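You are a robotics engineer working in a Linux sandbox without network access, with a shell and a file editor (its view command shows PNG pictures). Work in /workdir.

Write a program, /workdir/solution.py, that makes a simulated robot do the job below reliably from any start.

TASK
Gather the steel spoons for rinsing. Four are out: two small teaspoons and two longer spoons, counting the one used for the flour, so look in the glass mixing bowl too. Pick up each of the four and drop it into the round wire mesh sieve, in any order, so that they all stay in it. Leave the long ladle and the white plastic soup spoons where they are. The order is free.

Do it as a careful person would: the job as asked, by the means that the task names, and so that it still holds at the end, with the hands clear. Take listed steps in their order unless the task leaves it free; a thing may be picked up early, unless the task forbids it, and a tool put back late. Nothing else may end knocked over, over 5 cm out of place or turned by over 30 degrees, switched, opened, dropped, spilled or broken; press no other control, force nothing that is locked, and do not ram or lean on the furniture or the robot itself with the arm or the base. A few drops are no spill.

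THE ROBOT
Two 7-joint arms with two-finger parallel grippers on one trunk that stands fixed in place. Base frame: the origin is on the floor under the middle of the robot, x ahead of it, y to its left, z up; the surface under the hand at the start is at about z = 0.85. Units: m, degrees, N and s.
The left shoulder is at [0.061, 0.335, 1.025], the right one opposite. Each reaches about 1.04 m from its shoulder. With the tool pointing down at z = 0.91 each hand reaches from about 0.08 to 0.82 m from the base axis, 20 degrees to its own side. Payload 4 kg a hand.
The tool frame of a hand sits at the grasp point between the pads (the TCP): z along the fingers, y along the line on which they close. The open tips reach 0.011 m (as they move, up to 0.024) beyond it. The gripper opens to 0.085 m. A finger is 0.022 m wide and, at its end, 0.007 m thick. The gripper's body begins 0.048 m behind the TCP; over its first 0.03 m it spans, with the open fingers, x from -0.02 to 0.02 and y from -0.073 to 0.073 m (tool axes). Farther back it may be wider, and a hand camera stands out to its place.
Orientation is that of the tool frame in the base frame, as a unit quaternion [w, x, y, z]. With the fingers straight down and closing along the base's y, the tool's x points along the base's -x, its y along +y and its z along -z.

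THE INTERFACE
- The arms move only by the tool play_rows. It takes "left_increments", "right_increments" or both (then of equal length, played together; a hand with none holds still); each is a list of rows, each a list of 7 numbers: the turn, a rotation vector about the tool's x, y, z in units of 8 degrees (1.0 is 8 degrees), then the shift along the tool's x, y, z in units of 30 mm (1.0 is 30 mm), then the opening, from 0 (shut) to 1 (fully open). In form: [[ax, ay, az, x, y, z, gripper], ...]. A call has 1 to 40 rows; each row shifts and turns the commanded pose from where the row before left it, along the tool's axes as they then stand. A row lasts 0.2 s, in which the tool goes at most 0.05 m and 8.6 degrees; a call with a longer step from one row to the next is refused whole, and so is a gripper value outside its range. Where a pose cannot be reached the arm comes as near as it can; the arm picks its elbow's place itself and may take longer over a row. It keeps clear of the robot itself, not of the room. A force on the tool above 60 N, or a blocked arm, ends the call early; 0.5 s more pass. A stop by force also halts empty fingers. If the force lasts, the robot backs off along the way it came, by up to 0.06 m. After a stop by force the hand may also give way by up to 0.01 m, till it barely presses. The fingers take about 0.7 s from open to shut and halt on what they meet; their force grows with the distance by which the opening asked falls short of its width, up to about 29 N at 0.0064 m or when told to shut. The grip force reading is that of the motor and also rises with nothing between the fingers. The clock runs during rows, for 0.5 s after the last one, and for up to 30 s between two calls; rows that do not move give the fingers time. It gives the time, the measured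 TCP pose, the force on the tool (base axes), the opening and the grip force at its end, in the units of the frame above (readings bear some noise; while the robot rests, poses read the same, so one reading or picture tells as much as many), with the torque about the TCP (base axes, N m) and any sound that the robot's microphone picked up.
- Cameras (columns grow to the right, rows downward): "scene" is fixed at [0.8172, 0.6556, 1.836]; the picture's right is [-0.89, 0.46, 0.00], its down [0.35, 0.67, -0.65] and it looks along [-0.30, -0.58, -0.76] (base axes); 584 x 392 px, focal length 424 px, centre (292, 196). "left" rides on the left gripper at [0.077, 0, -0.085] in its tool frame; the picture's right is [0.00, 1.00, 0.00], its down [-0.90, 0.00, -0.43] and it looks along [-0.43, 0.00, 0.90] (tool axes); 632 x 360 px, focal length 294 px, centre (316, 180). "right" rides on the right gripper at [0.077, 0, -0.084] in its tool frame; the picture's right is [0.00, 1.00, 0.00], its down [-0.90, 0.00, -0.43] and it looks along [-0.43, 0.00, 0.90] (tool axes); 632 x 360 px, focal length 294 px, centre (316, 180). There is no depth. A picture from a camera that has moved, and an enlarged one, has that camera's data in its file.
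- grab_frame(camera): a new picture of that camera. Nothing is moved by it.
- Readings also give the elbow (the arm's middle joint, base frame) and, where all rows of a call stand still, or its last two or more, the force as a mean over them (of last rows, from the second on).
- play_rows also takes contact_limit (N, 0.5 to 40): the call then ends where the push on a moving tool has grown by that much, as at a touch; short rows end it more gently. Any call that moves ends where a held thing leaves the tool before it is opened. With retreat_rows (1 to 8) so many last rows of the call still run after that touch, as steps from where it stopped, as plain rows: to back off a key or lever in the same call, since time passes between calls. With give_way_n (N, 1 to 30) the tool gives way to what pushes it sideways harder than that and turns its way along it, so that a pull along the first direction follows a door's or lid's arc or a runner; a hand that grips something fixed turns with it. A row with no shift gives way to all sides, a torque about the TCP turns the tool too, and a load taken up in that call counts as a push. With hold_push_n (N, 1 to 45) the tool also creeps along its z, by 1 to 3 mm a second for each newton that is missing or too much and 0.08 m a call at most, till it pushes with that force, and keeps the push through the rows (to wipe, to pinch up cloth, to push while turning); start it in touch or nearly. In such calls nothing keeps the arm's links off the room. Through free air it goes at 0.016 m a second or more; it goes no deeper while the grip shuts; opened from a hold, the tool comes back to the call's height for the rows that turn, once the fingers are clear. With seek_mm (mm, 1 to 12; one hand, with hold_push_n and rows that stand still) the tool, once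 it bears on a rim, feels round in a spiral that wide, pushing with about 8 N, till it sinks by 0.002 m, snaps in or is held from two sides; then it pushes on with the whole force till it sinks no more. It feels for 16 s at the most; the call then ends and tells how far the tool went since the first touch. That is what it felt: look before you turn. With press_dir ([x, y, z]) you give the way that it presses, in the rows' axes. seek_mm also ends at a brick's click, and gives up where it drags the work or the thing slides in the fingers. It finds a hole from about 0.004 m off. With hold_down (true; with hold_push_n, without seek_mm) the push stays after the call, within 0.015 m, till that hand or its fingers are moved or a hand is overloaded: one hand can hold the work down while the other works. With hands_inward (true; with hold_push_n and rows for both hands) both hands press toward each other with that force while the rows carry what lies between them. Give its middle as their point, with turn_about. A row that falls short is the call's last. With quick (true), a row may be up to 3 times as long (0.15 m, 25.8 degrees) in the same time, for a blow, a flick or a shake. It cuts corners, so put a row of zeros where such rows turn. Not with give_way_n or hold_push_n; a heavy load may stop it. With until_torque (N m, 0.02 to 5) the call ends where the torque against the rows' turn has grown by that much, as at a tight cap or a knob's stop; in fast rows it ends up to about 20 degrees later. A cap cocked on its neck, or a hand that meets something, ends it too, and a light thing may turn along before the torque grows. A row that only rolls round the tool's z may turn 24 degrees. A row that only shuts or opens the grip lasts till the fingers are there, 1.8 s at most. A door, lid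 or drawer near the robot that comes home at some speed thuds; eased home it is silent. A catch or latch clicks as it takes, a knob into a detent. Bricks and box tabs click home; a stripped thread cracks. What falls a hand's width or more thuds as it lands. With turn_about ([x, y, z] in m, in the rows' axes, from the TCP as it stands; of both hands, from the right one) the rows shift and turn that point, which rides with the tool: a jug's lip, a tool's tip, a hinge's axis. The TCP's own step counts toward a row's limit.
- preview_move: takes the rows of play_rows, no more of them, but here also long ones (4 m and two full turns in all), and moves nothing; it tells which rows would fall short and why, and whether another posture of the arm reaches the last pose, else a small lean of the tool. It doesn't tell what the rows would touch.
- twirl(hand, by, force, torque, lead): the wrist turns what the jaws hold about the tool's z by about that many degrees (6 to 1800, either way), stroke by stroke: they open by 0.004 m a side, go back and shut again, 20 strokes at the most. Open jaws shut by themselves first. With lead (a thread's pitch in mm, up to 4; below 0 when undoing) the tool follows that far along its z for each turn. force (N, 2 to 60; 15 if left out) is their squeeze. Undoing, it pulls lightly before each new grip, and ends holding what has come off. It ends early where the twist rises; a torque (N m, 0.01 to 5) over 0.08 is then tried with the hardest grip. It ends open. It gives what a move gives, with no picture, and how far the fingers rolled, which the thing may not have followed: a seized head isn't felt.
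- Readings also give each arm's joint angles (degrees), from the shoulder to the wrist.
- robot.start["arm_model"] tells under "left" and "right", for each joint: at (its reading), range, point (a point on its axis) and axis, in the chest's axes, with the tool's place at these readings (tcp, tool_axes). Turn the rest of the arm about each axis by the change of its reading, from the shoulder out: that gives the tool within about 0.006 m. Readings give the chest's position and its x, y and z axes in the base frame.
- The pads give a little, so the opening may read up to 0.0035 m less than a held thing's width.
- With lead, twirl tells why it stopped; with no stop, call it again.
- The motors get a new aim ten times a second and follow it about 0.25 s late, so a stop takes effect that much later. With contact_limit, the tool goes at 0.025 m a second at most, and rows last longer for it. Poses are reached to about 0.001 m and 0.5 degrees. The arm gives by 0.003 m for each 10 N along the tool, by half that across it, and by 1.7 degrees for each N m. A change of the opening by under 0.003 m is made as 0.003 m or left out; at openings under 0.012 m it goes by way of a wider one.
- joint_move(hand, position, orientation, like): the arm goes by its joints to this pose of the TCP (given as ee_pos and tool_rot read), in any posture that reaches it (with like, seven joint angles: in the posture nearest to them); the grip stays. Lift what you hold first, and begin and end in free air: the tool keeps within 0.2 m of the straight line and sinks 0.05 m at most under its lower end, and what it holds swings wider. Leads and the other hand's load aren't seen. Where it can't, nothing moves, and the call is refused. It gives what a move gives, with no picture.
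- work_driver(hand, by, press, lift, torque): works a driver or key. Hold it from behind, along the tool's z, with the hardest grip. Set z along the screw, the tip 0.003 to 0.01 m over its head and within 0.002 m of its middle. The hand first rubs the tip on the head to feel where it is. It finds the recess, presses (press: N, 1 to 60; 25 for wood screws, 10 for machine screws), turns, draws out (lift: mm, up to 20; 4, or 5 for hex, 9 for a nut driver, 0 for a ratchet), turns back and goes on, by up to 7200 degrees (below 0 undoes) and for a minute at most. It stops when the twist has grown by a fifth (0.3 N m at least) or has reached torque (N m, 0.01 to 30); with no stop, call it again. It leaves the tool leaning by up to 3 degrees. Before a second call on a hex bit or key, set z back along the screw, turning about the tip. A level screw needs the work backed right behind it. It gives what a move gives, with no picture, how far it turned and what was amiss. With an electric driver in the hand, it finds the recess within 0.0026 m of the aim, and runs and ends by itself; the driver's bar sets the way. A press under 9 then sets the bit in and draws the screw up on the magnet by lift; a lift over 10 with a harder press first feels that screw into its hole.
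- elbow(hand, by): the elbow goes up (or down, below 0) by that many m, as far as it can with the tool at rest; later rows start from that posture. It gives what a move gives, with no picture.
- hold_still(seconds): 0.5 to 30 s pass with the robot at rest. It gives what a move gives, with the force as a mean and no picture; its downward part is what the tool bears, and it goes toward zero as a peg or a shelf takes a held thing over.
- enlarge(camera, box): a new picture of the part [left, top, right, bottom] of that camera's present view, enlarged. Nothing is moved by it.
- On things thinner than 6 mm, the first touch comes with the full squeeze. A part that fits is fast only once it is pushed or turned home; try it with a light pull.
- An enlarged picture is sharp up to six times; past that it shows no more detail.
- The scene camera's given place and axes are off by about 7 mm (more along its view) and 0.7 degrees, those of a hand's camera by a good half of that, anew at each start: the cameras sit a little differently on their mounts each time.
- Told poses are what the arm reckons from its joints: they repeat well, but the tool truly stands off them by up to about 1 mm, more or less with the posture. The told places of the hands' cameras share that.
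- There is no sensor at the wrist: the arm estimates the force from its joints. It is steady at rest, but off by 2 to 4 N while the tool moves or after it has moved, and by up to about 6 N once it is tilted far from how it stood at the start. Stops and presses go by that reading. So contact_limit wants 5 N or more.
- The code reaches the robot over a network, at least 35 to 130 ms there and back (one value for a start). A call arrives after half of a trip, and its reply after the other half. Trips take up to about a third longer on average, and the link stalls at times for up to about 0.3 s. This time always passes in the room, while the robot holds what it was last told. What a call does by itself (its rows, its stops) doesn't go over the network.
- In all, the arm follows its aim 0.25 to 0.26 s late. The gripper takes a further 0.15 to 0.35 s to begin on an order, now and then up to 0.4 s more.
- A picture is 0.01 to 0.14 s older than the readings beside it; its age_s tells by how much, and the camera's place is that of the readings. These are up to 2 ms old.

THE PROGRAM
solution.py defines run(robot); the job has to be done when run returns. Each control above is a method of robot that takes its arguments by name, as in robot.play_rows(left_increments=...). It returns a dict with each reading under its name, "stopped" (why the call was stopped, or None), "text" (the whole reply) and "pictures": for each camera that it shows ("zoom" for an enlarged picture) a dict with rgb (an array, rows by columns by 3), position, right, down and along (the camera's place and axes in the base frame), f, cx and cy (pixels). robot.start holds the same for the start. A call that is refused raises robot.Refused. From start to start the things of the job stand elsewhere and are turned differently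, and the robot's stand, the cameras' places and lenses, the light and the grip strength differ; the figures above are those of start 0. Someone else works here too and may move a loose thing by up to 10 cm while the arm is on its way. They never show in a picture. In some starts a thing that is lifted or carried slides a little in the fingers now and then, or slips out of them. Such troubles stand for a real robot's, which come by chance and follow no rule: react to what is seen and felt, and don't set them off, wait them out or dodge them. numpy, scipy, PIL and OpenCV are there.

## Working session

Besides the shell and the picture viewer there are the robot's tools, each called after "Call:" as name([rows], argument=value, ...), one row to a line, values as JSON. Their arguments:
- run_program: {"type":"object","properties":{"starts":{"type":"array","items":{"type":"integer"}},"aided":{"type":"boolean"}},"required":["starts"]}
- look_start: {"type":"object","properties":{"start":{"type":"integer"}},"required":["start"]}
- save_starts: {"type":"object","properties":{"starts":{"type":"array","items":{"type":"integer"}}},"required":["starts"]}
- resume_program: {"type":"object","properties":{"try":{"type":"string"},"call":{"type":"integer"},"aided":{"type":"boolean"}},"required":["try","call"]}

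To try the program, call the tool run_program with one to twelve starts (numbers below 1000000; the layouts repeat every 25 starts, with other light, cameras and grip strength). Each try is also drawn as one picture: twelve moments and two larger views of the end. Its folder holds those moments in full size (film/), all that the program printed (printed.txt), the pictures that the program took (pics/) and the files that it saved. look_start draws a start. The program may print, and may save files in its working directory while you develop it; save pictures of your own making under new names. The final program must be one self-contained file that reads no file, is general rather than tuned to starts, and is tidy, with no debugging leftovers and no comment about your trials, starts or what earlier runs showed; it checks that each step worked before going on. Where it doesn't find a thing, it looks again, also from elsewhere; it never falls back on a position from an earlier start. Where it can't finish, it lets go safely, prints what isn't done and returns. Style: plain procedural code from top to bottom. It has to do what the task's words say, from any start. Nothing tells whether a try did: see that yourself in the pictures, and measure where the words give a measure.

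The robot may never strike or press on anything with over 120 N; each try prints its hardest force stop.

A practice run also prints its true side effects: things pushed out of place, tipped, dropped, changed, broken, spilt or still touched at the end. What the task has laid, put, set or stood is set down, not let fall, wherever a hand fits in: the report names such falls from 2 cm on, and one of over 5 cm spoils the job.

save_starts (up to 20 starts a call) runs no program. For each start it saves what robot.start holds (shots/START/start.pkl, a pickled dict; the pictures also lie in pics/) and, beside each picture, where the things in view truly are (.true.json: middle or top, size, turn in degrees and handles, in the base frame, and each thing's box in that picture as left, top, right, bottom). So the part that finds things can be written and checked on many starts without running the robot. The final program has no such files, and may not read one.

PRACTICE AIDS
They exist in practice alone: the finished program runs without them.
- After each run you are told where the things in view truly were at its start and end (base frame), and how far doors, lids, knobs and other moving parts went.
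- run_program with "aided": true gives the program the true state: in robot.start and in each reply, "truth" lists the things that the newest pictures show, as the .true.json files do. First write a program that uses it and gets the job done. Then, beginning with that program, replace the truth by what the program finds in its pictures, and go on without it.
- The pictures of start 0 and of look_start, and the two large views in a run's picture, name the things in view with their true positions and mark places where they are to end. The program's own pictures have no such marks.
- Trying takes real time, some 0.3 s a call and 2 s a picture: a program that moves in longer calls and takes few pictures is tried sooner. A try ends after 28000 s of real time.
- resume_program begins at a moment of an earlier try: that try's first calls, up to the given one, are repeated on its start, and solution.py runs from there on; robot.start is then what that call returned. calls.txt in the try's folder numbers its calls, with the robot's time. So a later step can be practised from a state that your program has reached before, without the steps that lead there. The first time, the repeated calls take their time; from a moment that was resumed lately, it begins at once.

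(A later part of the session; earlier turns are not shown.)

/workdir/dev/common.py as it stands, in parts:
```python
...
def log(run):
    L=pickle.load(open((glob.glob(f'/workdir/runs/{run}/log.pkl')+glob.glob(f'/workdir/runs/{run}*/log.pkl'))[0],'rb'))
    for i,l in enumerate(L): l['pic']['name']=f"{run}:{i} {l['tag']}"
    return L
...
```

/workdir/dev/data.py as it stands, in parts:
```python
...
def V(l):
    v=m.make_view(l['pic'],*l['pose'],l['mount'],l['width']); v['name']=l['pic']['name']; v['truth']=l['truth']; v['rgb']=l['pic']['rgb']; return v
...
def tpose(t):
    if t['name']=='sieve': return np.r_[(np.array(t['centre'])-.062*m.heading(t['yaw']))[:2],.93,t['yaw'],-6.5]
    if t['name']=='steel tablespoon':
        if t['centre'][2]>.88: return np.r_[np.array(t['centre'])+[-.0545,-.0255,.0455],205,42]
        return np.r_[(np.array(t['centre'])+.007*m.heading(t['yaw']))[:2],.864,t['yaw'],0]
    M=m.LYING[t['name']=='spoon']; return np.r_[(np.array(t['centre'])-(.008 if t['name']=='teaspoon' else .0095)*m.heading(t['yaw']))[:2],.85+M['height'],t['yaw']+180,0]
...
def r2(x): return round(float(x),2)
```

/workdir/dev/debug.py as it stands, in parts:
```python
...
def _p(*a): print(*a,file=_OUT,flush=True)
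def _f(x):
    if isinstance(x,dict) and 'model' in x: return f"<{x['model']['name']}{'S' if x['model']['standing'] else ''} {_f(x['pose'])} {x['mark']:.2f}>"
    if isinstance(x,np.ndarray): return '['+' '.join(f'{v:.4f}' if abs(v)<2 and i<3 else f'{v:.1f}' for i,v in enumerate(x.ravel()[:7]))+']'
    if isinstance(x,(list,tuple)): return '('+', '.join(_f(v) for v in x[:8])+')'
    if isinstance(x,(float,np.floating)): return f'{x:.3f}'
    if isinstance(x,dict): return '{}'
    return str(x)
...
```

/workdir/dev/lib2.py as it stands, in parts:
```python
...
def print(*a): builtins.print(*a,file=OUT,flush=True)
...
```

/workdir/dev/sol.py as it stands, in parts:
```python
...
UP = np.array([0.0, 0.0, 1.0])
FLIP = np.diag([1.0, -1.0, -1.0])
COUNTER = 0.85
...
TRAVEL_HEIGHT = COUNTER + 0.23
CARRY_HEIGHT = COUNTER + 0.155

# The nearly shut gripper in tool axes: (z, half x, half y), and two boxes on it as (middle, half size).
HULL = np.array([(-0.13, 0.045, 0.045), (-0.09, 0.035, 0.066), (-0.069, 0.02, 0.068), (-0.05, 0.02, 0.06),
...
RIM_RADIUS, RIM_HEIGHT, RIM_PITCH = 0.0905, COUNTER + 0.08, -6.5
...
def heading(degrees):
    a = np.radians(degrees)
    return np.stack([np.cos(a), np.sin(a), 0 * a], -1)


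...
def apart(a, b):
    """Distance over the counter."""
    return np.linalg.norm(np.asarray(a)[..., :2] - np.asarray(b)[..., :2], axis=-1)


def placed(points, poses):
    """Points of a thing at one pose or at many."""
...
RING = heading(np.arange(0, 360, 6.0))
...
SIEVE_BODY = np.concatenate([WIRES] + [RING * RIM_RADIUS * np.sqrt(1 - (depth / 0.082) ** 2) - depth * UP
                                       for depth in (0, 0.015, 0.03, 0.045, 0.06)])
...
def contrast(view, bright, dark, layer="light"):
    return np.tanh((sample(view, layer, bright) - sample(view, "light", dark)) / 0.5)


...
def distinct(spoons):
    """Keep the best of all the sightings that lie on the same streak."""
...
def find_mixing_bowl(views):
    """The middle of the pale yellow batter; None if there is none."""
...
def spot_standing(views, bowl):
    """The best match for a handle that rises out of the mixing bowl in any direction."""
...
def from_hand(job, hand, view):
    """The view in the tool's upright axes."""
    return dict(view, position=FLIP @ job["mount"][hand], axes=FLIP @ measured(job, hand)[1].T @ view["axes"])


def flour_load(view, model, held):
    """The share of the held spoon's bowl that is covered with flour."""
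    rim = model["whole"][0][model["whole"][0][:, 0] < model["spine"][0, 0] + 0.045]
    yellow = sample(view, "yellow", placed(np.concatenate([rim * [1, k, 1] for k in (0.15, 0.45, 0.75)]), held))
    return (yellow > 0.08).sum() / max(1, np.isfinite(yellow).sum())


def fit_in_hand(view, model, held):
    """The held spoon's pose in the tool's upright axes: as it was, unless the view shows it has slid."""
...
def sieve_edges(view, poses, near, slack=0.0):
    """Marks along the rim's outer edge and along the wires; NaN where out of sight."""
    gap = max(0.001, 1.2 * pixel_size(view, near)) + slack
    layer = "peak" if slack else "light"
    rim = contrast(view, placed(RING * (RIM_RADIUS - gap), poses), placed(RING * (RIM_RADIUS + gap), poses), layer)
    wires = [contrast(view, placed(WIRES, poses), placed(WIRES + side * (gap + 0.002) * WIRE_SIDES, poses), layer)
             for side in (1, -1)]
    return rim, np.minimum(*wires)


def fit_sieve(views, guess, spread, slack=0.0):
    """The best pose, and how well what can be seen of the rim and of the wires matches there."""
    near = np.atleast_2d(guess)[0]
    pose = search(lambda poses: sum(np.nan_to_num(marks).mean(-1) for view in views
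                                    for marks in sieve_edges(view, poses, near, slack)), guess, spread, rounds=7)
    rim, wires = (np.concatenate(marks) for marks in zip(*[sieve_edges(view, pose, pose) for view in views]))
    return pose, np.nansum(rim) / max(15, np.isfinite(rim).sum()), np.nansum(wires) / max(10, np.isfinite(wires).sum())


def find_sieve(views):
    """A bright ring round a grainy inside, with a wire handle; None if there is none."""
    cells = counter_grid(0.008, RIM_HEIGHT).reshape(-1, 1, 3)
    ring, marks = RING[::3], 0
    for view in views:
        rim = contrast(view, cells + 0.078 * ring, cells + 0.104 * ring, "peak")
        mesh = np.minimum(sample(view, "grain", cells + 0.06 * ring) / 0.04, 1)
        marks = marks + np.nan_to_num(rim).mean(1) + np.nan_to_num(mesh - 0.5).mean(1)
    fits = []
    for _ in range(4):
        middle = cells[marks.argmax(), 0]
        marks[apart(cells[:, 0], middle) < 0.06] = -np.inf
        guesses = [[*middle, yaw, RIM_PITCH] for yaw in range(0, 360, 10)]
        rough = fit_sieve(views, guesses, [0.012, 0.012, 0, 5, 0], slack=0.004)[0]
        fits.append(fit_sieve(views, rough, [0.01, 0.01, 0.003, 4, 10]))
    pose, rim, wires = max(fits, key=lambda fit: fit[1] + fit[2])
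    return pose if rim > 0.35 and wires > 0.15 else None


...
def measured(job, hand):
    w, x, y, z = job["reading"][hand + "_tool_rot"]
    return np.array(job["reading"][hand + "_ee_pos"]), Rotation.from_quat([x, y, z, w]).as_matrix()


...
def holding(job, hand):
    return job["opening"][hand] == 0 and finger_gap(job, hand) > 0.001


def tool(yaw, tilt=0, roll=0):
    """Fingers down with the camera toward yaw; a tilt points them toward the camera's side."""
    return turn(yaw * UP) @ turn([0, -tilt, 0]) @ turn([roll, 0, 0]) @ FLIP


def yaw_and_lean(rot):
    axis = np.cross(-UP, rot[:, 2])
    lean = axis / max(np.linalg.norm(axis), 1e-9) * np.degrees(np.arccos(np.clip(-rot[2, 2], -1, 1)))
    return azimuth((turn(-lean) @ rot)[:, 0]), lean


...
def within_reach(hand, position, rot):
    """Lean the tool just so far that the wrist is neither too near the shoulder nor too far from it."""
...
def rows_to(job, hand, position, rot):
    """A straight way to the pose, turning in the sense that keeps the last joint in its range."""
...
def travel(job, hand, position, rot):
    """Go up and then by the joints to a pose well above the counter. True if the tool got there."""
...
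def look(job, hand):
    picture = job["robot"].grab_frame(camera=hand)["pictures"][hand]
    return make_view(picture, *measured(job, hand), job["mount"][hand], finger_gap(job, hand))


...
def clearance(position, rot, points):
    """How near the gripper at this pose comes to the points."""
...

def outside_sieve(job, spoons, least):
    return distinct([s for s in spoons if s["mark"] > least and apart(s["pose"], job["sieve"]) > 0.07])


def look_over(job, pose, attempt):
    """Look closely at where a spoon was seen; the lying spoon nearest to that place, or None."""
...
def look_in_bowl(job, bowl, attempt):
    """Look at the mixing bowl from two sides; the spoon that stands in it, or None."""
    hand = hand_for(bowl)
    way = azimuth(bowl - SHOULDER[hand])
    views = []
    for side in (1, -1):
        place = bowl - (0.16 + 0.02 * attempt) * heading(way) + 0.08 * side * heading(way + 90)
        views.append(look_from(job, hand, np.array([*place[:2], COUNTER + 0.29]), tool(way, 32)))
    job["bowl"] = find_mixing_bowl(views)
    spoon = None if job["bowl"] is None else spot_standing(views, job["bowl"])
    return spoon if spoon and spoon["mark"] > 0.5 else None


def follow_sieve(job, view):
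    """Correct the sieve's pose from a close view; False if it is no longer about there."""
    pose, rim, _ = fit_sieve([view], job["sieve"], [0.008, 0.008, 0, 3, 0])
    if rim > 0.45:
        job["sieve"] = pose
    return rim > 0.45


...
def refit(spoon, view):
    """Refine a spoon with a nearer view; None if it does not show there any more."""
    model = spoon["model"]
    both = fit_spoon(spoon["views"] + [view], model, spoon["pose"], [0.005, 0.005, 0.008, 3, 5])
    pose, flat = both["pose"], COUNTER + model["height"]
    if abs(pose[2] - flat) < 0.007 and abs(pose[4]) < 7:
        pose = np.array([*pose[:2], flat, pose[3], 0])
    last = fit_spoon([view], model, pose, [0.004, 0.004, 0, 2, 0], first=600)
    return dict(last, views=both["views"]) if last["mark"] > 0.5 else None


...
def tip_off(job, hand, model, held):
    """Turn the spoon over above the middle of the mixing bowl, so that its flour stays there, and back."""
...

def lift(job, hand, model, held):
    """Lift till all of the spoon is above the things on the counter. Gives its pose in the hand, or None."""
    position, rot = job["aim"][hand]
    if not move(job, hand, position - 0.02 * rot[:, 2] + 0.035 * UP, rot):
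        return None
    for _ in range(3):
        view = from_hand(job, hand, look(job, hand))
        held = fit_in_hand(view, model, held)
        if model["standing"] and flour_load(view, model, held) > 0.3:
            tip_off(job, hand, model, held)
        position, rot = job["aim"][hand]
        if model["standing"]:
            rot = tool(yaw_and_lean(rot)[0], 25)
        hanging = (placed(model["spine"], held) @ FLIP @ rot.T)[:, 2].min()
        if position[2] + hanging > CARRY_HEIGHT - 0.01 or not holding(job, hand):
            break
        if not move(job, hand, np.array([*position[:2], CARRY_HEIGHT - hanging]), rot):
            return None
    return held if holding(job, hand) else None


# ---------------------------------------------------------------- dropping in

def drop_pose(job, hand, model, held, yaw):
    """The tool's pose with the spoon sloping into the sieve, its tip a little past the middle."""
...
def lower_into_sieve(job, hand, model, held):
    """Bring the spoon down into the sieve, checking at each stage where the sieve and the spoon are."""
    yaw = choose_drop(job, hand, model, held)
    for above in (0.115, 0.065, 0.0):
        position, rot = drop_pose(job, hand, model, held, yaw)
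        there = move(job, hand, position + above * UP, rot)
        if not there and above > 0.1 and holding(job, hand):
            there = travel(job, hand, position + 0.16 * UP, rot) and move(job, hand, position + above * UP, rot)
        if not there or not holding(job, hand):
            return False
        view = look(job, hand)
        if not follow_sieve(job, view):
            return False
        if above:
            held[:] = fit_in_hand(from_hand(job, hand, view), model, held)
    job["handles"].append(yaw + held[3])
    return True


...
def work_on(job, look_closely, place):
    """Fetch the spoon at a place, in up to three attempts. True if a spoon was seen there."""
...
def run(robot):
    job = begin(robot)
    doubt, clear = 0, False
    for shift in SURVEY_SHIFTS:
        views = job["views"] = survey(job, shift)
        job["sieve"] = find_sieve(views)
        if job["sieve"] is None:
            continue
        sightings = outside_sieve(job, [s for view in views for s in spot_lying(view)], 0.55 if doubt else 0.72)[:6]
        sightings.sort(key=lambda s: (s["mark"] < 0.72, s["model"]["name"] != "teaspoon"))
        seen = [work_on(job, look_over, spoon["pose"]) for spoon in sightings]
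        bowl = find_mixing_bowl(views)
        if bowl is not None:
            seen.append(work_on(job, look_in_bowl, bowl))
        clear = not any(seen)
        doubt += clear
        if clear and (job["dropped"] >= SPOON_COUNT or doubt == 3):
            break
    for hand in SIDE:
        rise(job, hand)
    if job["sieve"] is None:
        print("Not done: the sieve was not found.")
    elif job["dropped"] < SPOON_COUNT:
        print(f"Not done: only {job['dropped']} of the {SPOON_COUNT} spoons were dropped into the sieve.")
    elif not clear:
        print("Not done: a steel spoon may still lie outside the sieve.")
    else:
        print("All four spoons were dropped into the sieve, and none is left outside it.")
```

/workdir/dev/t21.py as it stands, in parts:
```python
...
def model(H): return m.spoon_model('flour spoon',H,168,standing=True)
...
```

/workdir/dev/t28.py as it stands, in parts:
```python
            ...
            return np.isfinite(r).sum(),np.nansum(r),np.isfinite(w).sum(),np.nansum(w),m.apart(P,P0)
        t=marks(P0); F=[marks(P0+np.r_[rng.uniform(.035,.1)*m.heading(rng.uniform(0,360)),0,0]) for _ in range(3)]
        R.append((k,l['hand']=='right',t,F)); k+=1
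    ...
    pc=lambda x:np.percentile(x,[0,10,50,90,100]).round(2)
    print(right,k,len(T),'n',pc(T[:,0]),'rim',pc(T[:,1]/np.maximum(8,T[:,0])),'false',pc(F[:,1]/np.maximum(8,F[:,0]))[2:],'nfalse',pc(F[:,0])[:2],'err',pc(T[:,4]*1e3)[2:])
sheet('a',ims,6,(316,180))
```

View /workdir/out/a.png

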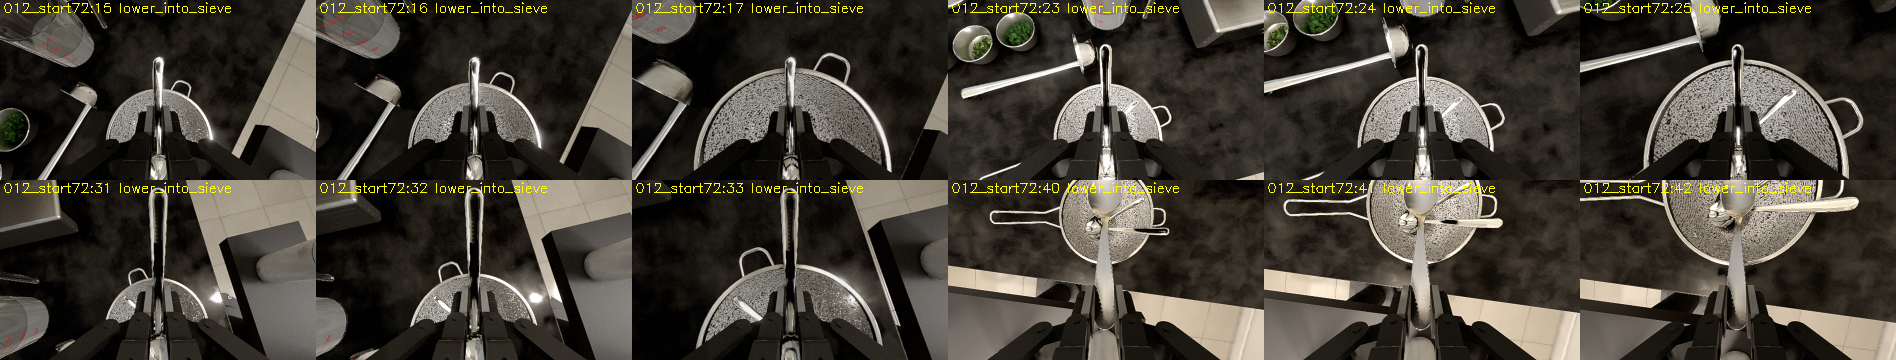

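```bash
cd /workdir/dev; python - <<'EOF'
s=open('sol.py').read()
def rep(a,b,n=1):
    global s
    assert s.count(a)==n,(a,s.count(a)); s=s.replace(a,b)
rep('''    rim = contrast(view, placed(RING * (RIM_RADIUS - gap), poses), placed(RING * (RIM_RADIUS + gap), poses), layer)
''','''    inside, outside, beyond = (placed(RING * (RIM_RADIUS + offset), poses) for offset in (-gap, gap, gap + 0.004))
    rim = np.minimum(contrast(view, inside, outside, layer), -contrast(view, beyond, inside, "peak") + 100 * slack)
''')
rep('np.nansum(rim) / max(15, np.isfinite(rim).sum())','np.nansum(rim) / max(12, np.isfinite(rim).sum())')
open('sol.py','w').write(s)
EOF
sed -i 's/F=\[marks(P0+np.r_\[rng.uniform(.035,.1)\*m.heading(rng.uniform(0,360)),0,0\]) for _ in range(3)\]/F=[f for f in [marks(P0+np.r_[rng.uniform(.025,.1)*m.heading(rng.uniform(0,360)),0,0]) for _ in range(4)]]/; s/np.maximum(8,/np.maximum(12,/g' t28.py; python t28.py
cat > t29.py <<'EOF'
from data import *
for d in sorted(glob.glob('/workdir/runs/012_*')):
    L=log(os.path.basename(d)); idx=[i for i,l in enumerate(L) if l['tag']=='survey']
    out=[]
    for k in range(0,min(12,len(idx)),6):
        vs=[V(L[i]) for i in idx[k:k+6]]; P=m.find_sieve(vs); T=[t for v in vs for t in v['truth'] if t['name']=='sieve'][0]
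        _,r,w=m.fit_sieve(vs,P,[1e-4]*5); out.append((r2(r),r2(w),r2(1e3*m.apart(P,tpose(T)))))
    print(d[-7:],out)
EOF
python t29.py
```

```text
0 0 26 n [13.  13.5 27.  29.5 30. ] rim [0.41 0.53 0.83 0.9  0.91] false [-0.01  0.1   0.17] nfalse [1. 2.] err [1.42 2.28 3.24]
0 1 23 n [18.  22.  28.  28.8 33. ] rim [0.6  0.68 0.85 0.93 0.95] false [0.   0.1  0.23] nfalse [1.  1.1] err [1.06 1.82 2.7 ]
0 2 23 n [15.  21.2 28.  28.  29. ] rim [0.71 0.78 0.88 0.94 0.96] false [0.03 0.14 0.28] nfalse [0. 1.] err [1.38 2.22 8.59]
1 0 8 n [38.  39.4 42.  44.3 45. ] rim [0.77 0.78 0.84 0.88 0.88] false [-0.11  0.    0.04] nfalse [22. 26.] err [1.26 1.9  2.01]
1 1 8 n [35.  35.7 37.5 38.  38. ] rim [0.76 0.76 0.82 0.86 0.86] false [-0.11  0.01  0.07] nfalse [16. 25.] err [1.19 1.77 1.78]
1 2 8 n [30.  30.7 32.  32.3 33. ] rim [0.57 0.68 0.83 0.87 0.87] false [-0.01  0.11  0.25] nfalse [10.  16.5] err [1.63 2.95 3.5 ]
start58 [(0.69, 0.48, 3.05), (0.54, 0.55, 2.44)]
start59 [(0.76, 0.71, 0.8), (0.66, 0.63, 2.11)]
start67 [(0.74, 0.53, 1.74), (0.56, 0.67, 2.65)]
start68 [(0.81, 0.94, 2.36), (0.84, 0.94, 1.09)]
start71 [(0.55, 0.54, 1.08), (0.43, 0.74, 1.68)]
start72 [(0.89, 0.92, 0.68), (0.81, 0.88, 0.85)]
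start73 [(0.85, 0.82, 0.09), (0.67, 0.81, 1.79)]
start74 [(0.7, 0.51, 0.88), (0.61, 0.43, 1.83)]
```

```bash
cd /workdir/dev; python - <<'EOF'
s=open('sol.py').read()
def rep(a,b,n=1):
    global s
    assert s.count(a)==n,(a,s.count(a)); s=s.replace(a,b)
rep('''    rim = np.minimum(contrast(view, inside, outside, layer), -contrast(view, beyond, inside, "peak") + 100 * slack)
''','''    rim = contrast(view, inside, outside, layer)
    if not slack:
        rim = np.minimum(rim, -contrast(view, beyond, inside, "peak"))
''')
rep('return pose if rim > 0.35 and wires > 0.15 else None','return pose if rim > 0.22 and wires > 0.15 else None')
rep('''    if rim > 0.45:
        job["sieve"] = pose
    return rim > 0.45''','''    if rim > 0.36:
        job["sieve"] = pose
    return rim > 0.36''')
rep('''if last["mark"] > 0.5 else None''','''if last["mark"] > 0.36 else None''')
rep('''    for above in (0.115, 0.065, 0.0):
        position, rot = drop_pose(job, hand, model, held, yaw)
        there = move(job, hand, position + above * UP, rot)
        if not there and above > 0.1 and holding(job, hand):
            there = travel(job, hand, position + 0.16 * UP, rot) and move(job, hand, position + above * UP, rot)
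''','''    for above, back in ((0.115, 0.04), (0.065, 0.01), (0.0, 0.0)):
        position, rot = drop_pose(job, hand, model, held, yaw)
        position = position + above * UP - back * heading(yaw + held[3])
        there = move(job, hand, position, rot)
        if not there and above > 0.1 and holding(job, hand):
            there = travel(job, hand, position + 0.045 * UP, rot) and move(job, hand, position, rot)
''')
rep('''def outside_sieve(job, spoons, least):
    return distinct([s for s in spoons if s["mark"] > least and apart(s["pose"], job["sieve"]) > 0.07])
''','''def outside_sieve(job, spoons, least):
    """The good sightings, but none in the sieve or past the mixing bowl, where the wall and the stove are."""
    return distinct([s for s in spoons if s["mark"] > least and apart(s["pose"], job["sieve"]) > 0.07
                     and s["pose"][0] < job["bowl"][0] - 0.1 and s["pose"][1] > job["bowl"][1] - 0.3])
''')
rep('''    job["bowl"] = find_mixing_bowl(views)
    spoon = None if job["bowl"] is None else spot_standing(views, job["bowl"])
    return spoon if spoon and spoon["mark"] > 0.5 else None
''','''    nearer = find_mixing_bowl(views)
    job["bowl"] = bowl if nearer is None else nearer
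    spoon = spot_standing(views, job["bowl"])
    return spoon if spoon["mark"] > 0.5 else None
''')
rep('''        job["sieve"] = find_sieve(views)
        if job["sieve"] is None:
            continue
''','''        sieve, bowl = find_sieve(views), find_mixing_bowl(views)
        job["bowl"] = job["bowl"] if bowl is None else bowl
        if sieve is None or job["bowl"] is None:
            continue
        job["sieve"] = sieve
''')
rep('''        bowl = find_mixing_bowl(views)
        if bowl is not None:
            seen.append(work_on(job, look_in_bowl, bowl))
''','''        seen.append(work_on(job, look_in_bowl, job["bowl"]))
''')
rep('''        print("Not done: the sieve was not found.")''','''        print("Not done: the sieve or the mixing bowl was not found.")''')
a=s.index('def lift(job'); b=s.index('# ---------------------------------------------------------------- dropping in')
s=s[:a]+'''def step_inward(job, hand, model, held):
    """A step in from the counter's front edge, unless the sieve is in the way."""
    position, rot = job["aim"][hand]
    step = np.array([np.clip(WELL_INSIDE - position[0], 0, 0.06), 0, 0])
    sieve, spoon = placed(SIEVE_BODY, job["sieve"]), placed(model["spine"], held) @ FLIP @ rot.T + position
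    gaps = [min(clearance(position + share * step, rot, sieve), apart(spoon[:, None] + share * step, sieve).min() - 0.02)
            for share in np.linspace(0, 1, 4)]
    return step * (min(gaps) >= min(gaps[0], 0.015))


def lift(job, hand, model, held):
    """Lift till all of the spoon is above the things on the counter. Gives its pose in the hand, or None."""
    position, rot = job["aim"][hand]
    if not move(job, hand, position - 0.02 * rot[:, 2] + 0.035 * UP + step_inward(job, hand, model, held), rot):
        return None
    for _ in range(3):
        view = from_hand(job, hand, look(job, hand))
        held = fit_in_hand(view, model, held)
        if model["standing"] and flour_load(view, model, held) > 0.3:
            tip_off(job, hand, model, held)
        position, rot = job["aim"][hand]
        if model["standing"]:
            rot = tool(yaw_and_lean(rot)[0], 25)
        needed = CARRY_HEIGHT - position[2] - (placed(model["spine"], held) @ FLIP @ rot.T)[:, 2].min()
        if needed < 0.01 or not holding(job, hand):
            break
        if not move(job, hand, position + needed * UP + step_inward(job, hand, model, held), rot):
            return None
    return held if holding(job, hand) else None


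'''+s[b:]
rep('''CARRY_HEIGHT = COUNTER + 0.155
''','''CARRY_HEIGHT = COUNTER + 0.155
WELL_INSIDE = 0.42
''')
open('sol.py','w').write(s)
EOF
cat > force.py <<'EOF'


# ======== practice harness: let the spoon go at a random moment of some carries
_rng=np.random.default_rng(); _LEFT=[3]; _ARM=[None]
_pick=pick_up
def pick_up(job,hand,spoon,attempt):
    r=_pick(job,hand,spoon,attempt); _ARM[0]=None
    if r is not None and _LEFT[0]>0 and _rng.random()<0.6: _ARM[0]=int(_rng.choice([1,2,2]))
    return r
_move=move
def move(job,hand,position,rot,**k):
    if _ARM[0] is not None and holding(job,hand):
        if _ARM[0]==0:
            _ARM[0]=None; _LEFT[0]-=1
            rows=rows_to(job,hand,position,within_reach(hand,position,rot))[:38]; n=int(_rng.integers(0,max(1,len(rows)-2)))
            rows=rows[:n+4]
            for r in rows[n:]: r[6]=0.3
            job['reading']=job['robot'].play_rows(**{hand+'_increments':rows+[[0,0,0,0,0,0,0.3]]})
            job['reading']=job['robot'].play_rows(**{hand+'_increments':[[0,0,0,0,0,0,0.0]]})
            job['aim'][hand]=measured(job,hand); _p('!! FORCED SLIP at',_f(job['aim'][hand][0]))
            return False
        _ARM[0]-=1
    return _move(job,hand,position,rot,**k)
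EOF
cd ..; cat dev/sol.py dev/debug.py dev/force.py > solution.py; python -m py_compile solution.py && echo ok
```

```text
ok
```

Call:
run_program(starts=[75,76,78,80,81,83], aided=true)

```text
start 75: the program ran to its end; ended at 526 s after 311 calls; force stops 0; side effects: none; picture: runs/013_start75/film.png
truly, at the start (base frame, m): teaspoon middle [0.297, 0.18, 0.857], turned -178.0 degrees; sieve middle [0.34, -0.139, 0.896], turned 105.0 degrees; teaspoon middle [0.58, 0.11, 0.857], turned 0.0 degrees; spoon middle [0.416, 0.386, 0.859], turned -74.0 degrees; steel tablespoon middle [0.818, -0.217, 0.905], turned -152.0 degrees; ladle middle [0.55, -0.15, 0.894], turned -86.0 degrees; chopped green chilli bowl middle [0.645, -0.045, 0.868], turned -90.0 degrees; chopped coriander bowl middle [0.655, -0.14, 0.868], turned -90.0 degrees; chopped onion bowl middle [0.65, 0.05, 0.868], turned -90.0 degrees; measuring jug middle [0.665, -0.365, 0.922], turned -125.0 degrees; spice box lid middle [0.595, 0.26, 0.857], turned -90.0 degrees
truly, at the end (base frame, m): teaspoon middle [0.373, -0.215, 0.892], turned 122.0 degrees; sieve middle [0.341, -0.139, 0.896], turned 105.0 degrees; teaspoon middle [0.367, -0.179, 0.891], turned -171.0 degrees; spoon middle [0.391, -0.201, 0.909], turned 170.0 degrees; steel tablespoon middle [0.437, -0.267, 0.86], turned -152.0 degrees; big burner knob middle [0.506, -0.69, 0.906], turned to 0.0 degrees (shut 0.0, open 170.0); spice box lid middle [0.595, 0.26, 0.857], turned -90.0 degrees; kitchen scale tare button middle [0.532, 0.45, 0.869], slid to -0.0 (shut 0.0, open 0.002)
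truly, parts that move: big burner knob turns from 0 (shut) to 170 (open) degrees: 0 at the start, 0 to 0 on the way, 0 at the end; kitchen scale tare button slides from 0 (shut) to 2 (open) mm: -0 at the start, -0 to -0 on the way, -0 at the end
Not done: only 3 of the 4 spoons were dropped into the sieve.

start 76: the program ran to its end; ended at 472 s after 264 calls; force stops 0; side effects: none; picture: runs/013_start76/film.png
truly, at the start (base frame, m): teaspoon middle [0.393, 0.181, 0.857], turned 53.0 degrees; sieve middle [0.368, -0.089, 0.896], turned 95.0 degrees; teaspoon middle [0.63, 0.11, 0.857], turned 0.0 degrees; spoon middle [0.363, 0.383, 0.859], turned -158.0 degrees; steel tablespoon middle [0.868, -0.217, 0.905], turned -152.0 degrees; ladle middle [0.6, -0.15, 0.894], turned -86.0 degrees; spice box lid middle [0.645, 0.26, 0.857], turned -90.0 degrees; kitchen scale tare button middle [0.582, 0.45, 0.869], slid to -0.0 (shut 0.0, open 0.002); chopped green chilli bowl middle [0.695, -0.045, 0.868], turned -90.0 degrees; chopped coriander bowl middle [0.705, -0.14, 0.868], turned -90.0 degrees; chopped onion bowl middle [0.7, 0.05, 0.868], turned -90.0 degrees
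truly, at the end (base frame, m): teaspoon middle [0.392, -0.154, 0.89], turned 136.0 degrees; sieve middle [0.367, -0.089, 0.896], turned 95.0 degrees; teaspoon middle [0.39, -0.169, 0.892], turned 113.0 degrees; spoon middle [0.406, -0.168, 0.911], turned 167.0 degrees; steel tablespoon middle [0.325, -0.158, 0.914], turned -132.0 degrees; measuring jug middle [0.715, -0.365, 0.922], turned -125.0 degrees; glass mixing bowl middle [0.902, -0.181, 0.89], turned -90.0 degrees; ladle middle [0.6, -0.15, 0.894], turned -86.0 degrees; chopped coriander bowl middle [0.705, -0.14, 0.868], turned -90.0 degrees; skimmer middle [0.931, -0.57, 1.237], turned -175.0 degrees; chopped green chilli bowl middle [0.695, -0.045, 0.868], turned -90.0 degrees; used soup spoon middle [0.929, -0.017, 0.869], turned 24.0 degrees; steel kadai pan middle [0.745, -0.69, 1.036], turned -65.0 degrees; chopped onion bowl middle [0.7, 0.05, 0.868], turned -90.0 degrees; small steel plate middle [0.902, 0.024, 0.86], turned -90.0 degrees; soup spoon middle [0.885, 0.05, 0.869], turned 104.0 degrees
truly, parts that move: kitchen scale tare button slides from 0 (shut) to 2 (open) mm: -0 at the start, -0 to -0 on the way, -0 at the end; big burner knob turns from 0 (shut) to 170 (open) degrees: 0 at the start, 0 to 0 on the way, 0 at the end
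Not done: only 3 of the 4 spoons were dropped into the sieve.

start 78: the program ran to its end; ended at 499 s after 335 calls; force stops 0; side effects: none; picture: runs/013_start78/film.png
truly, at the start (base frame, m): teaspoon middle [0.351, 0.301, 0.857], turned -44.0 degrees; sieve middle [0.37, -0.082, 0.896], turned 89.0 degrees; teaspoon middle [0.58, 0.11, 0.857], turned 0.0 degrees; spoon middle [0.343, 0.498, 0.859], turned 25.0 degrees; steel tablespoon middle [0.818, -0.217, 0.905], turned -152.0 degrees; kitchen scale tare button middle [0.532, 0.45, 0.869], slid to -0.0 (shut 0.0, open 0.002); ladle middle [0.55, -0.15, 0.894], turned -86.0 degrees; spice box lid middle [0.595, 0.26, 0.857], turned -90.0 degrees; chopped green chilli bowl middle [0.645, -0.045, 0.868], turned -90.0 degrees; kitchen scale middle [0.615, 0.51, 0.859], turned -87.0 degrees; chopped coriander bowl middle [0.655, -0.14, 0.868], turned -90.0 degrees; chopped onion bowl middle [0.65, 0.05, 0.868], turned -90.0 degrees; cumin seed cup middle [0.753, 0.274, 0.868], turned -90.0 degrees
truly, at the end (base frame, m): teaspoon middle [0.375, -0.153, 0.891], turned 64.0 degrees; sieve middle [0.375, -0.082, 0.896], turned 84.0 degrees; teaspoon middle [0.394, -0.134, 0.893], turned 140.0 degrees; spoon middle [0.414, -0.172, 0.913], turned 122.0 degrees; steel tablespoon middle [0.327, -0.165, 0.91], turned -127.0 degrees; measuring jug middle [0.665, -0.365, 0.922], turned -125.0 degrees; ladle middle [0.55, -0.15, 0.894], turned -86.0 degrees; glass mixing bowl middle [0.852, -0.181, 0.89], turned -90.0 degrees; chopped coriander bowl middle [0.655, -0.14, 0.868], turned -90.0 degrees; chopped green chilli bowl middle [0.645, -0.045, 0.868], turned -90.0 degrees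; steel kadai pan middle [0.695, -0.69, 1.036], turned -65.0 degrees; used soup spoon middle [0.879, -0.017, 0.869], turned 24.0 degrees; big burner pan support middle [0.695, -0.69, 0.964], turned -90.0 degrees; chopped onion bowl middle [0.65, 0.05, 0.868], turned -90.0 degrees
truly, parts that move: kitchen scale tare button slides from 0 (shut) to 2 (open) mm: -0 at the start, -0 to -0 on the way, -0 at the end; big burner knob turns from 0 (shut) to 170 (open) degrees: 0 at the start, 0 to 0 on the way, 0 at the end; top brown cabinet drawer slides from 0 (shut) to 575 (open) mm: 0 at the start, 0 to 0 on the way, 0 at the end
All four spoons were dropped into the sieve, and none is left outside it.

start 80: the program ran to its end; ended at 366 s after 235 calls; force stops 0; side effects: none; picture: runs/013_start80/film.png
truly, at the start (base frame, m): teaspoon middle [0.306, 0.204, 0.857], turned 84.0 degrees; sieve middle [0.267, -0.21, 0.896], turned 98.0 degrees; teaspoon middle [0.358, 0.201, 0.857], turned 91.0 degrees; spoon middle [0.243, 0.405, 0.859], turned -42.0 degrees; steel tablespoon middle [0.768, -0.217, 0.905], turned -152.0 degrees; spice box lid middle [0.545, 0.26, 0.857], turned -90.0 degrees; ladle middle [0.5, -0.15, 0.894], turned -86.0 degrees; chopped green chilli bowl middle [0.595, -0.045, 0.868], turned -90.0 degrees; kitchen scale tare button middle [0.482, 0.45, 0.869], slid to -0.0 (shut 0.0, open 0.002); chopped coriander bowl middle [0.605, -0.14, 0.868], turned -90.0 degrees; chopped onion bowl middle [0.6, 0.05, 0.868], turned -90.0 degrees; cumin seed cup middle [0.703, 0.274, 0.868], turned -90.0 degrees; coriander powder cup middle [0.722, 0.213, 0.868], turned -90.0 degrees; kitchen scale middle [0.565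, 0.51, 0.859], turned -87.0 degrees; top brown cabinet drawer middle [0.472, 0.35, 0.728], slid to 0.0 (shut 0.0, open 0.575); measuring jug middle [0.615, -0.365, 0.922], turned -125.0 degrees
truly, at the end (base frame, m): teaspoon middle [0.344, -0.177, 0.857], turned 96.0 degrees; sieve middle [0.269, -0.207, 0.896], turned 97.0 degrees; teaspoon middle [0.278, -0.254, 0.886], turned 67.0 degrees; spoon middle [0.286, -0.298, 0.913], turned 126.0 degrees; steel tablespoon middle [0.271, -0.294, 0.919], turned -124.0 degrees; big burner knob middle [0.456, -0.69, 0.906], turned to 0.0 degrees (shut 0.0, open 170.0); spice box lid middle [0.545, 0.26, 0.857], turned -90.0 degrees; kitchen scale tare button middle [0.482, 0.45, 0.869], slid to -0.0 (shut 0.0, open 0.002); steel kadai pan middle [0.645, -0.69, 1.036], turned -65.0 degrees; small burner knob middle [0.456, -1.02, 0.906], turned to 0.0 degrees (shut 0.0, open 170.0); steel tumbler middle [0.8, 0.38, 1.351], turned -10.0 degrees; big burner pan support middle [0.645, -0.69, 0.964], turned -90.0 degrees; kitchen scale middle [0.565, 0.51, 0.859], turned -87.0 degrees; chopped onion bowl middle [0.6, 0.05, 0.868], turned -90.0 degrees
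truly, parts that move: kitchen scale tare button slides from 0 (shut) to 2 (open) mm: -0 at the start, -0 to -0 on the way, -0 at the end; top brown cabinet drawer slides from 0 (shut) to 575 (open) mm: 0 at the start, 0 to 0 on the way, 0 at the end; big burner knob turns from 0 (shut) to 170 (open) degrees: 0 at the start, 0 to 0 on the way, 0 at the end; small burner knob turns from 0 (shut) to 170 (open) degrees: 0 at the start, 0 to 0 on the way, 0 at the end; second brown cabinet drawer slides from 0 (shut) to 575 (open) mm: 0 at the start, 0 to 0 on the way, 0 at the end; pot cupboard drawer slides from 0 (shut) to 575 (open) mm: 0 at the start, 0 to 0 on the way, 0 at the end
Not done: only 2 of the 4 spoons were dropped into the sieve.

start 81: the program ran to its end; ended at 281 s after 214 calls; force stops 0; side effects: none; picture: runs/013_start81/film.png
truly, at the start (base frame, m): teaspoon middle [0.342, 0.317, 0.857], turned -67.0 degrees; sieve middle [0.361, -0.093, 0.896], turned -81.0 degrees; teaspoon middle [0.63, 0.11, 0.857], turned 0.0 degrees; spoon middle [0.417, 0.468, 0.859], turned 10.0 degrees; steel tablespoon middle [0.868, -0.217, 0.905], turned -152.0 degrees; kitchen scale tare button middle [0.582, 0.45, 0.869], slid to -0.0 (shut 0.0, open 0.002)
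truly, at the end (base frame, m): teaspoon middle [0.362, -0.045, 0.89], turned 162.0 degrees; sieve middle [0.359, -0.093, 0.896], turned -81.0 degrees; teaspoon middle [0.386, -0.032, 0.901], turned -175.0 degrees; spoon middle [0.38, -0.004, 0.912], turned -170.0 degrees; steel tablespoon middle [0.292, -0.053, 0.921], turned -164.0 degrees; measuring jug middle [0.715, -0.365, 0.922], turned -125.0 degrees; glass mixing bowl middle [0.902, -0.181, 0.89], turned -90.0 degrees; ladle middle [0.6, -0.15, 0.894], turned -86.0 degrees; chopped coriander bowl middle [0.705, -0.14, 0.868], turned -90.0 degrees; chopped green chilli bowl middle [0.695, -0.045, 0.868], turned -90.0 degrees; used soup spoon middle [0.929, -0.017, 0.869], turned 24.0 degrees; chopped onion bowl middle [0.7, 0.05, 0.868], turned -90.0 degrees; small steel plate middle [0.902, 0.024, 0.86], turned -90.0 degrees; soup spoon middle [0.885, 0.05, 0.869], turned 104.0 degrees; big burner pan support middle [0.745, -0.69, 0.964], turned -90.0 degrees
truly, parts that move: kitchen scale tare button slides from 0 (shut) to 2 (open) mm: -0 at the start, -0 to -0 on the way, -0 at the end; big burner knob turns from 0 (shut) to 170 (open) degrees: 0 at the start, 0 to 0 on the way, 0 at the end; top brown cabinet drawer slides from 0 (shut) to 575 (open) mm: 0 at the start, 0 to 0 on the way, 0 at the end
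All four spoons were dropped into the sieve, and none is left outside it.

start 83: the program ran to its end; ended at 442 s after 443 calls; force stops 0; side effects: none; picture: runs/013_start83/film.png
truly, at the start (base frame, m): teaspoon middle [0.34, 0.17, 0.857], turned 0.0 degrees; sieve middle [0.33, -0.05, 0.896], turned -90.0 degrees; teaspoon middle [0.53, 0.11, 0.857], turned 0.0 degrees; spoon middle [0.224, 0.394, 0.859], turned 62.0 degrees; steel tablespoon middle [0.768, -0.217, 0.905], turned -152.0 degrees; ladle middle [0.5, -0.15, 0.894], turned -86.0 degrees; chopped coriander bowl middle [0.605, -0.14, 0.868], turned -90.0 degrees; chopped green chilli bowl middle [0.595, -0.045, 0.868], turned -90.0 degrees; spice box lid middle [0.545, 0.26, 0.857], turned -90.0 degrees; chopped onion bowl middle [0.6, 0.05, 0.868], turned -90.0 degrees; kitchen scale tare button middle [0.482, 0.45, 0.869], slid to -0.0 (shut 0.0, open 0.002); measuring jug middle [0.615, -0.365, 0.922], turned -125.0 degrees; kitchen scale middle [0.565, 0.51, 0.859], turned -87.0 degrees; glass mixing bowl middle [0.802, -0.181, 0.89], turned -90.0 degrees; cumin seed cup middle [0.703, 0.274, 0.868], turned -90.0 degrees; top brown cabinet drawer middle [0.472, 0.35, 0.728], slid to 0.0 (shut 0.0, open 0.575)
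truly, at the end (base frame, m): teaspoon middle [0.42, 0.038, 0.857], turned 128.0 degrees; sieve middle [0.328, -0.05, 0.896], turned -90.0 degrees; teaspoon middle [0.354, -0.009, 0.896], turned -178.0 degrees; spoon middle [0.309, 0.374, 0.859], turned 51.0 degrees; steel tablespoon middle [0.285, 0.009, 0.902], turned -161.0 degrees; chopped green chilli bowl middle [0.595, -0.045, 0.868], turned -90.0 degrees; chopped onion bowl middle [0.6, 0.05, 0.868], turned -90.0 degrees; chopped coriander bowl middle [0.605, -0.14, 0.868], turned -90.0 degrees; ladle middle [0.5, -0.15, 0.894], turned -86.0 degrees; measuring jug middle [0.615, -0.365, 0.922], turned -125.0 degrees; spice box lid middle [0.545, 0.26, 0.857], turned -90.0 degrees; glass mixing bowl middle [0.802, -0.181, 0.89], turned -90.0 degrees; soup spoon middle [0.785, 0.05, 0.869], turned 104.0 degrees; coriander powder cup middle [0.722, 0.213, 0.868], turned -90.0 degrees; small steel plate middle [0.802, 0.024, 0.86], turned -90.0 degrees; skimmer middle [0.831, -0.57, 1.237], turned -175.0 degrees
truly, parts that move: kitchen scale tare button slides from 0 (shut) to 2 (open) mm: -0 at the start, -0 to -0 on the way, -0 at the end; top brown cabinet drawer slides from 0 (shut) to 575 (open) mm: 0 at the start, 0 to 0 on the way, 0 at the end; big burner knob turns from 0 (shut) to 170 (open) degrees: 0 at the start, 0 to 0 on the way, 0 at the end; small burner knob turns from 0 (shut) to 170 (open) degrees: 0 at the start, 0 to 0 on the way, 0 at the end
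Not done: only 2 of the 4 spoons were dropped into the sieve.
```

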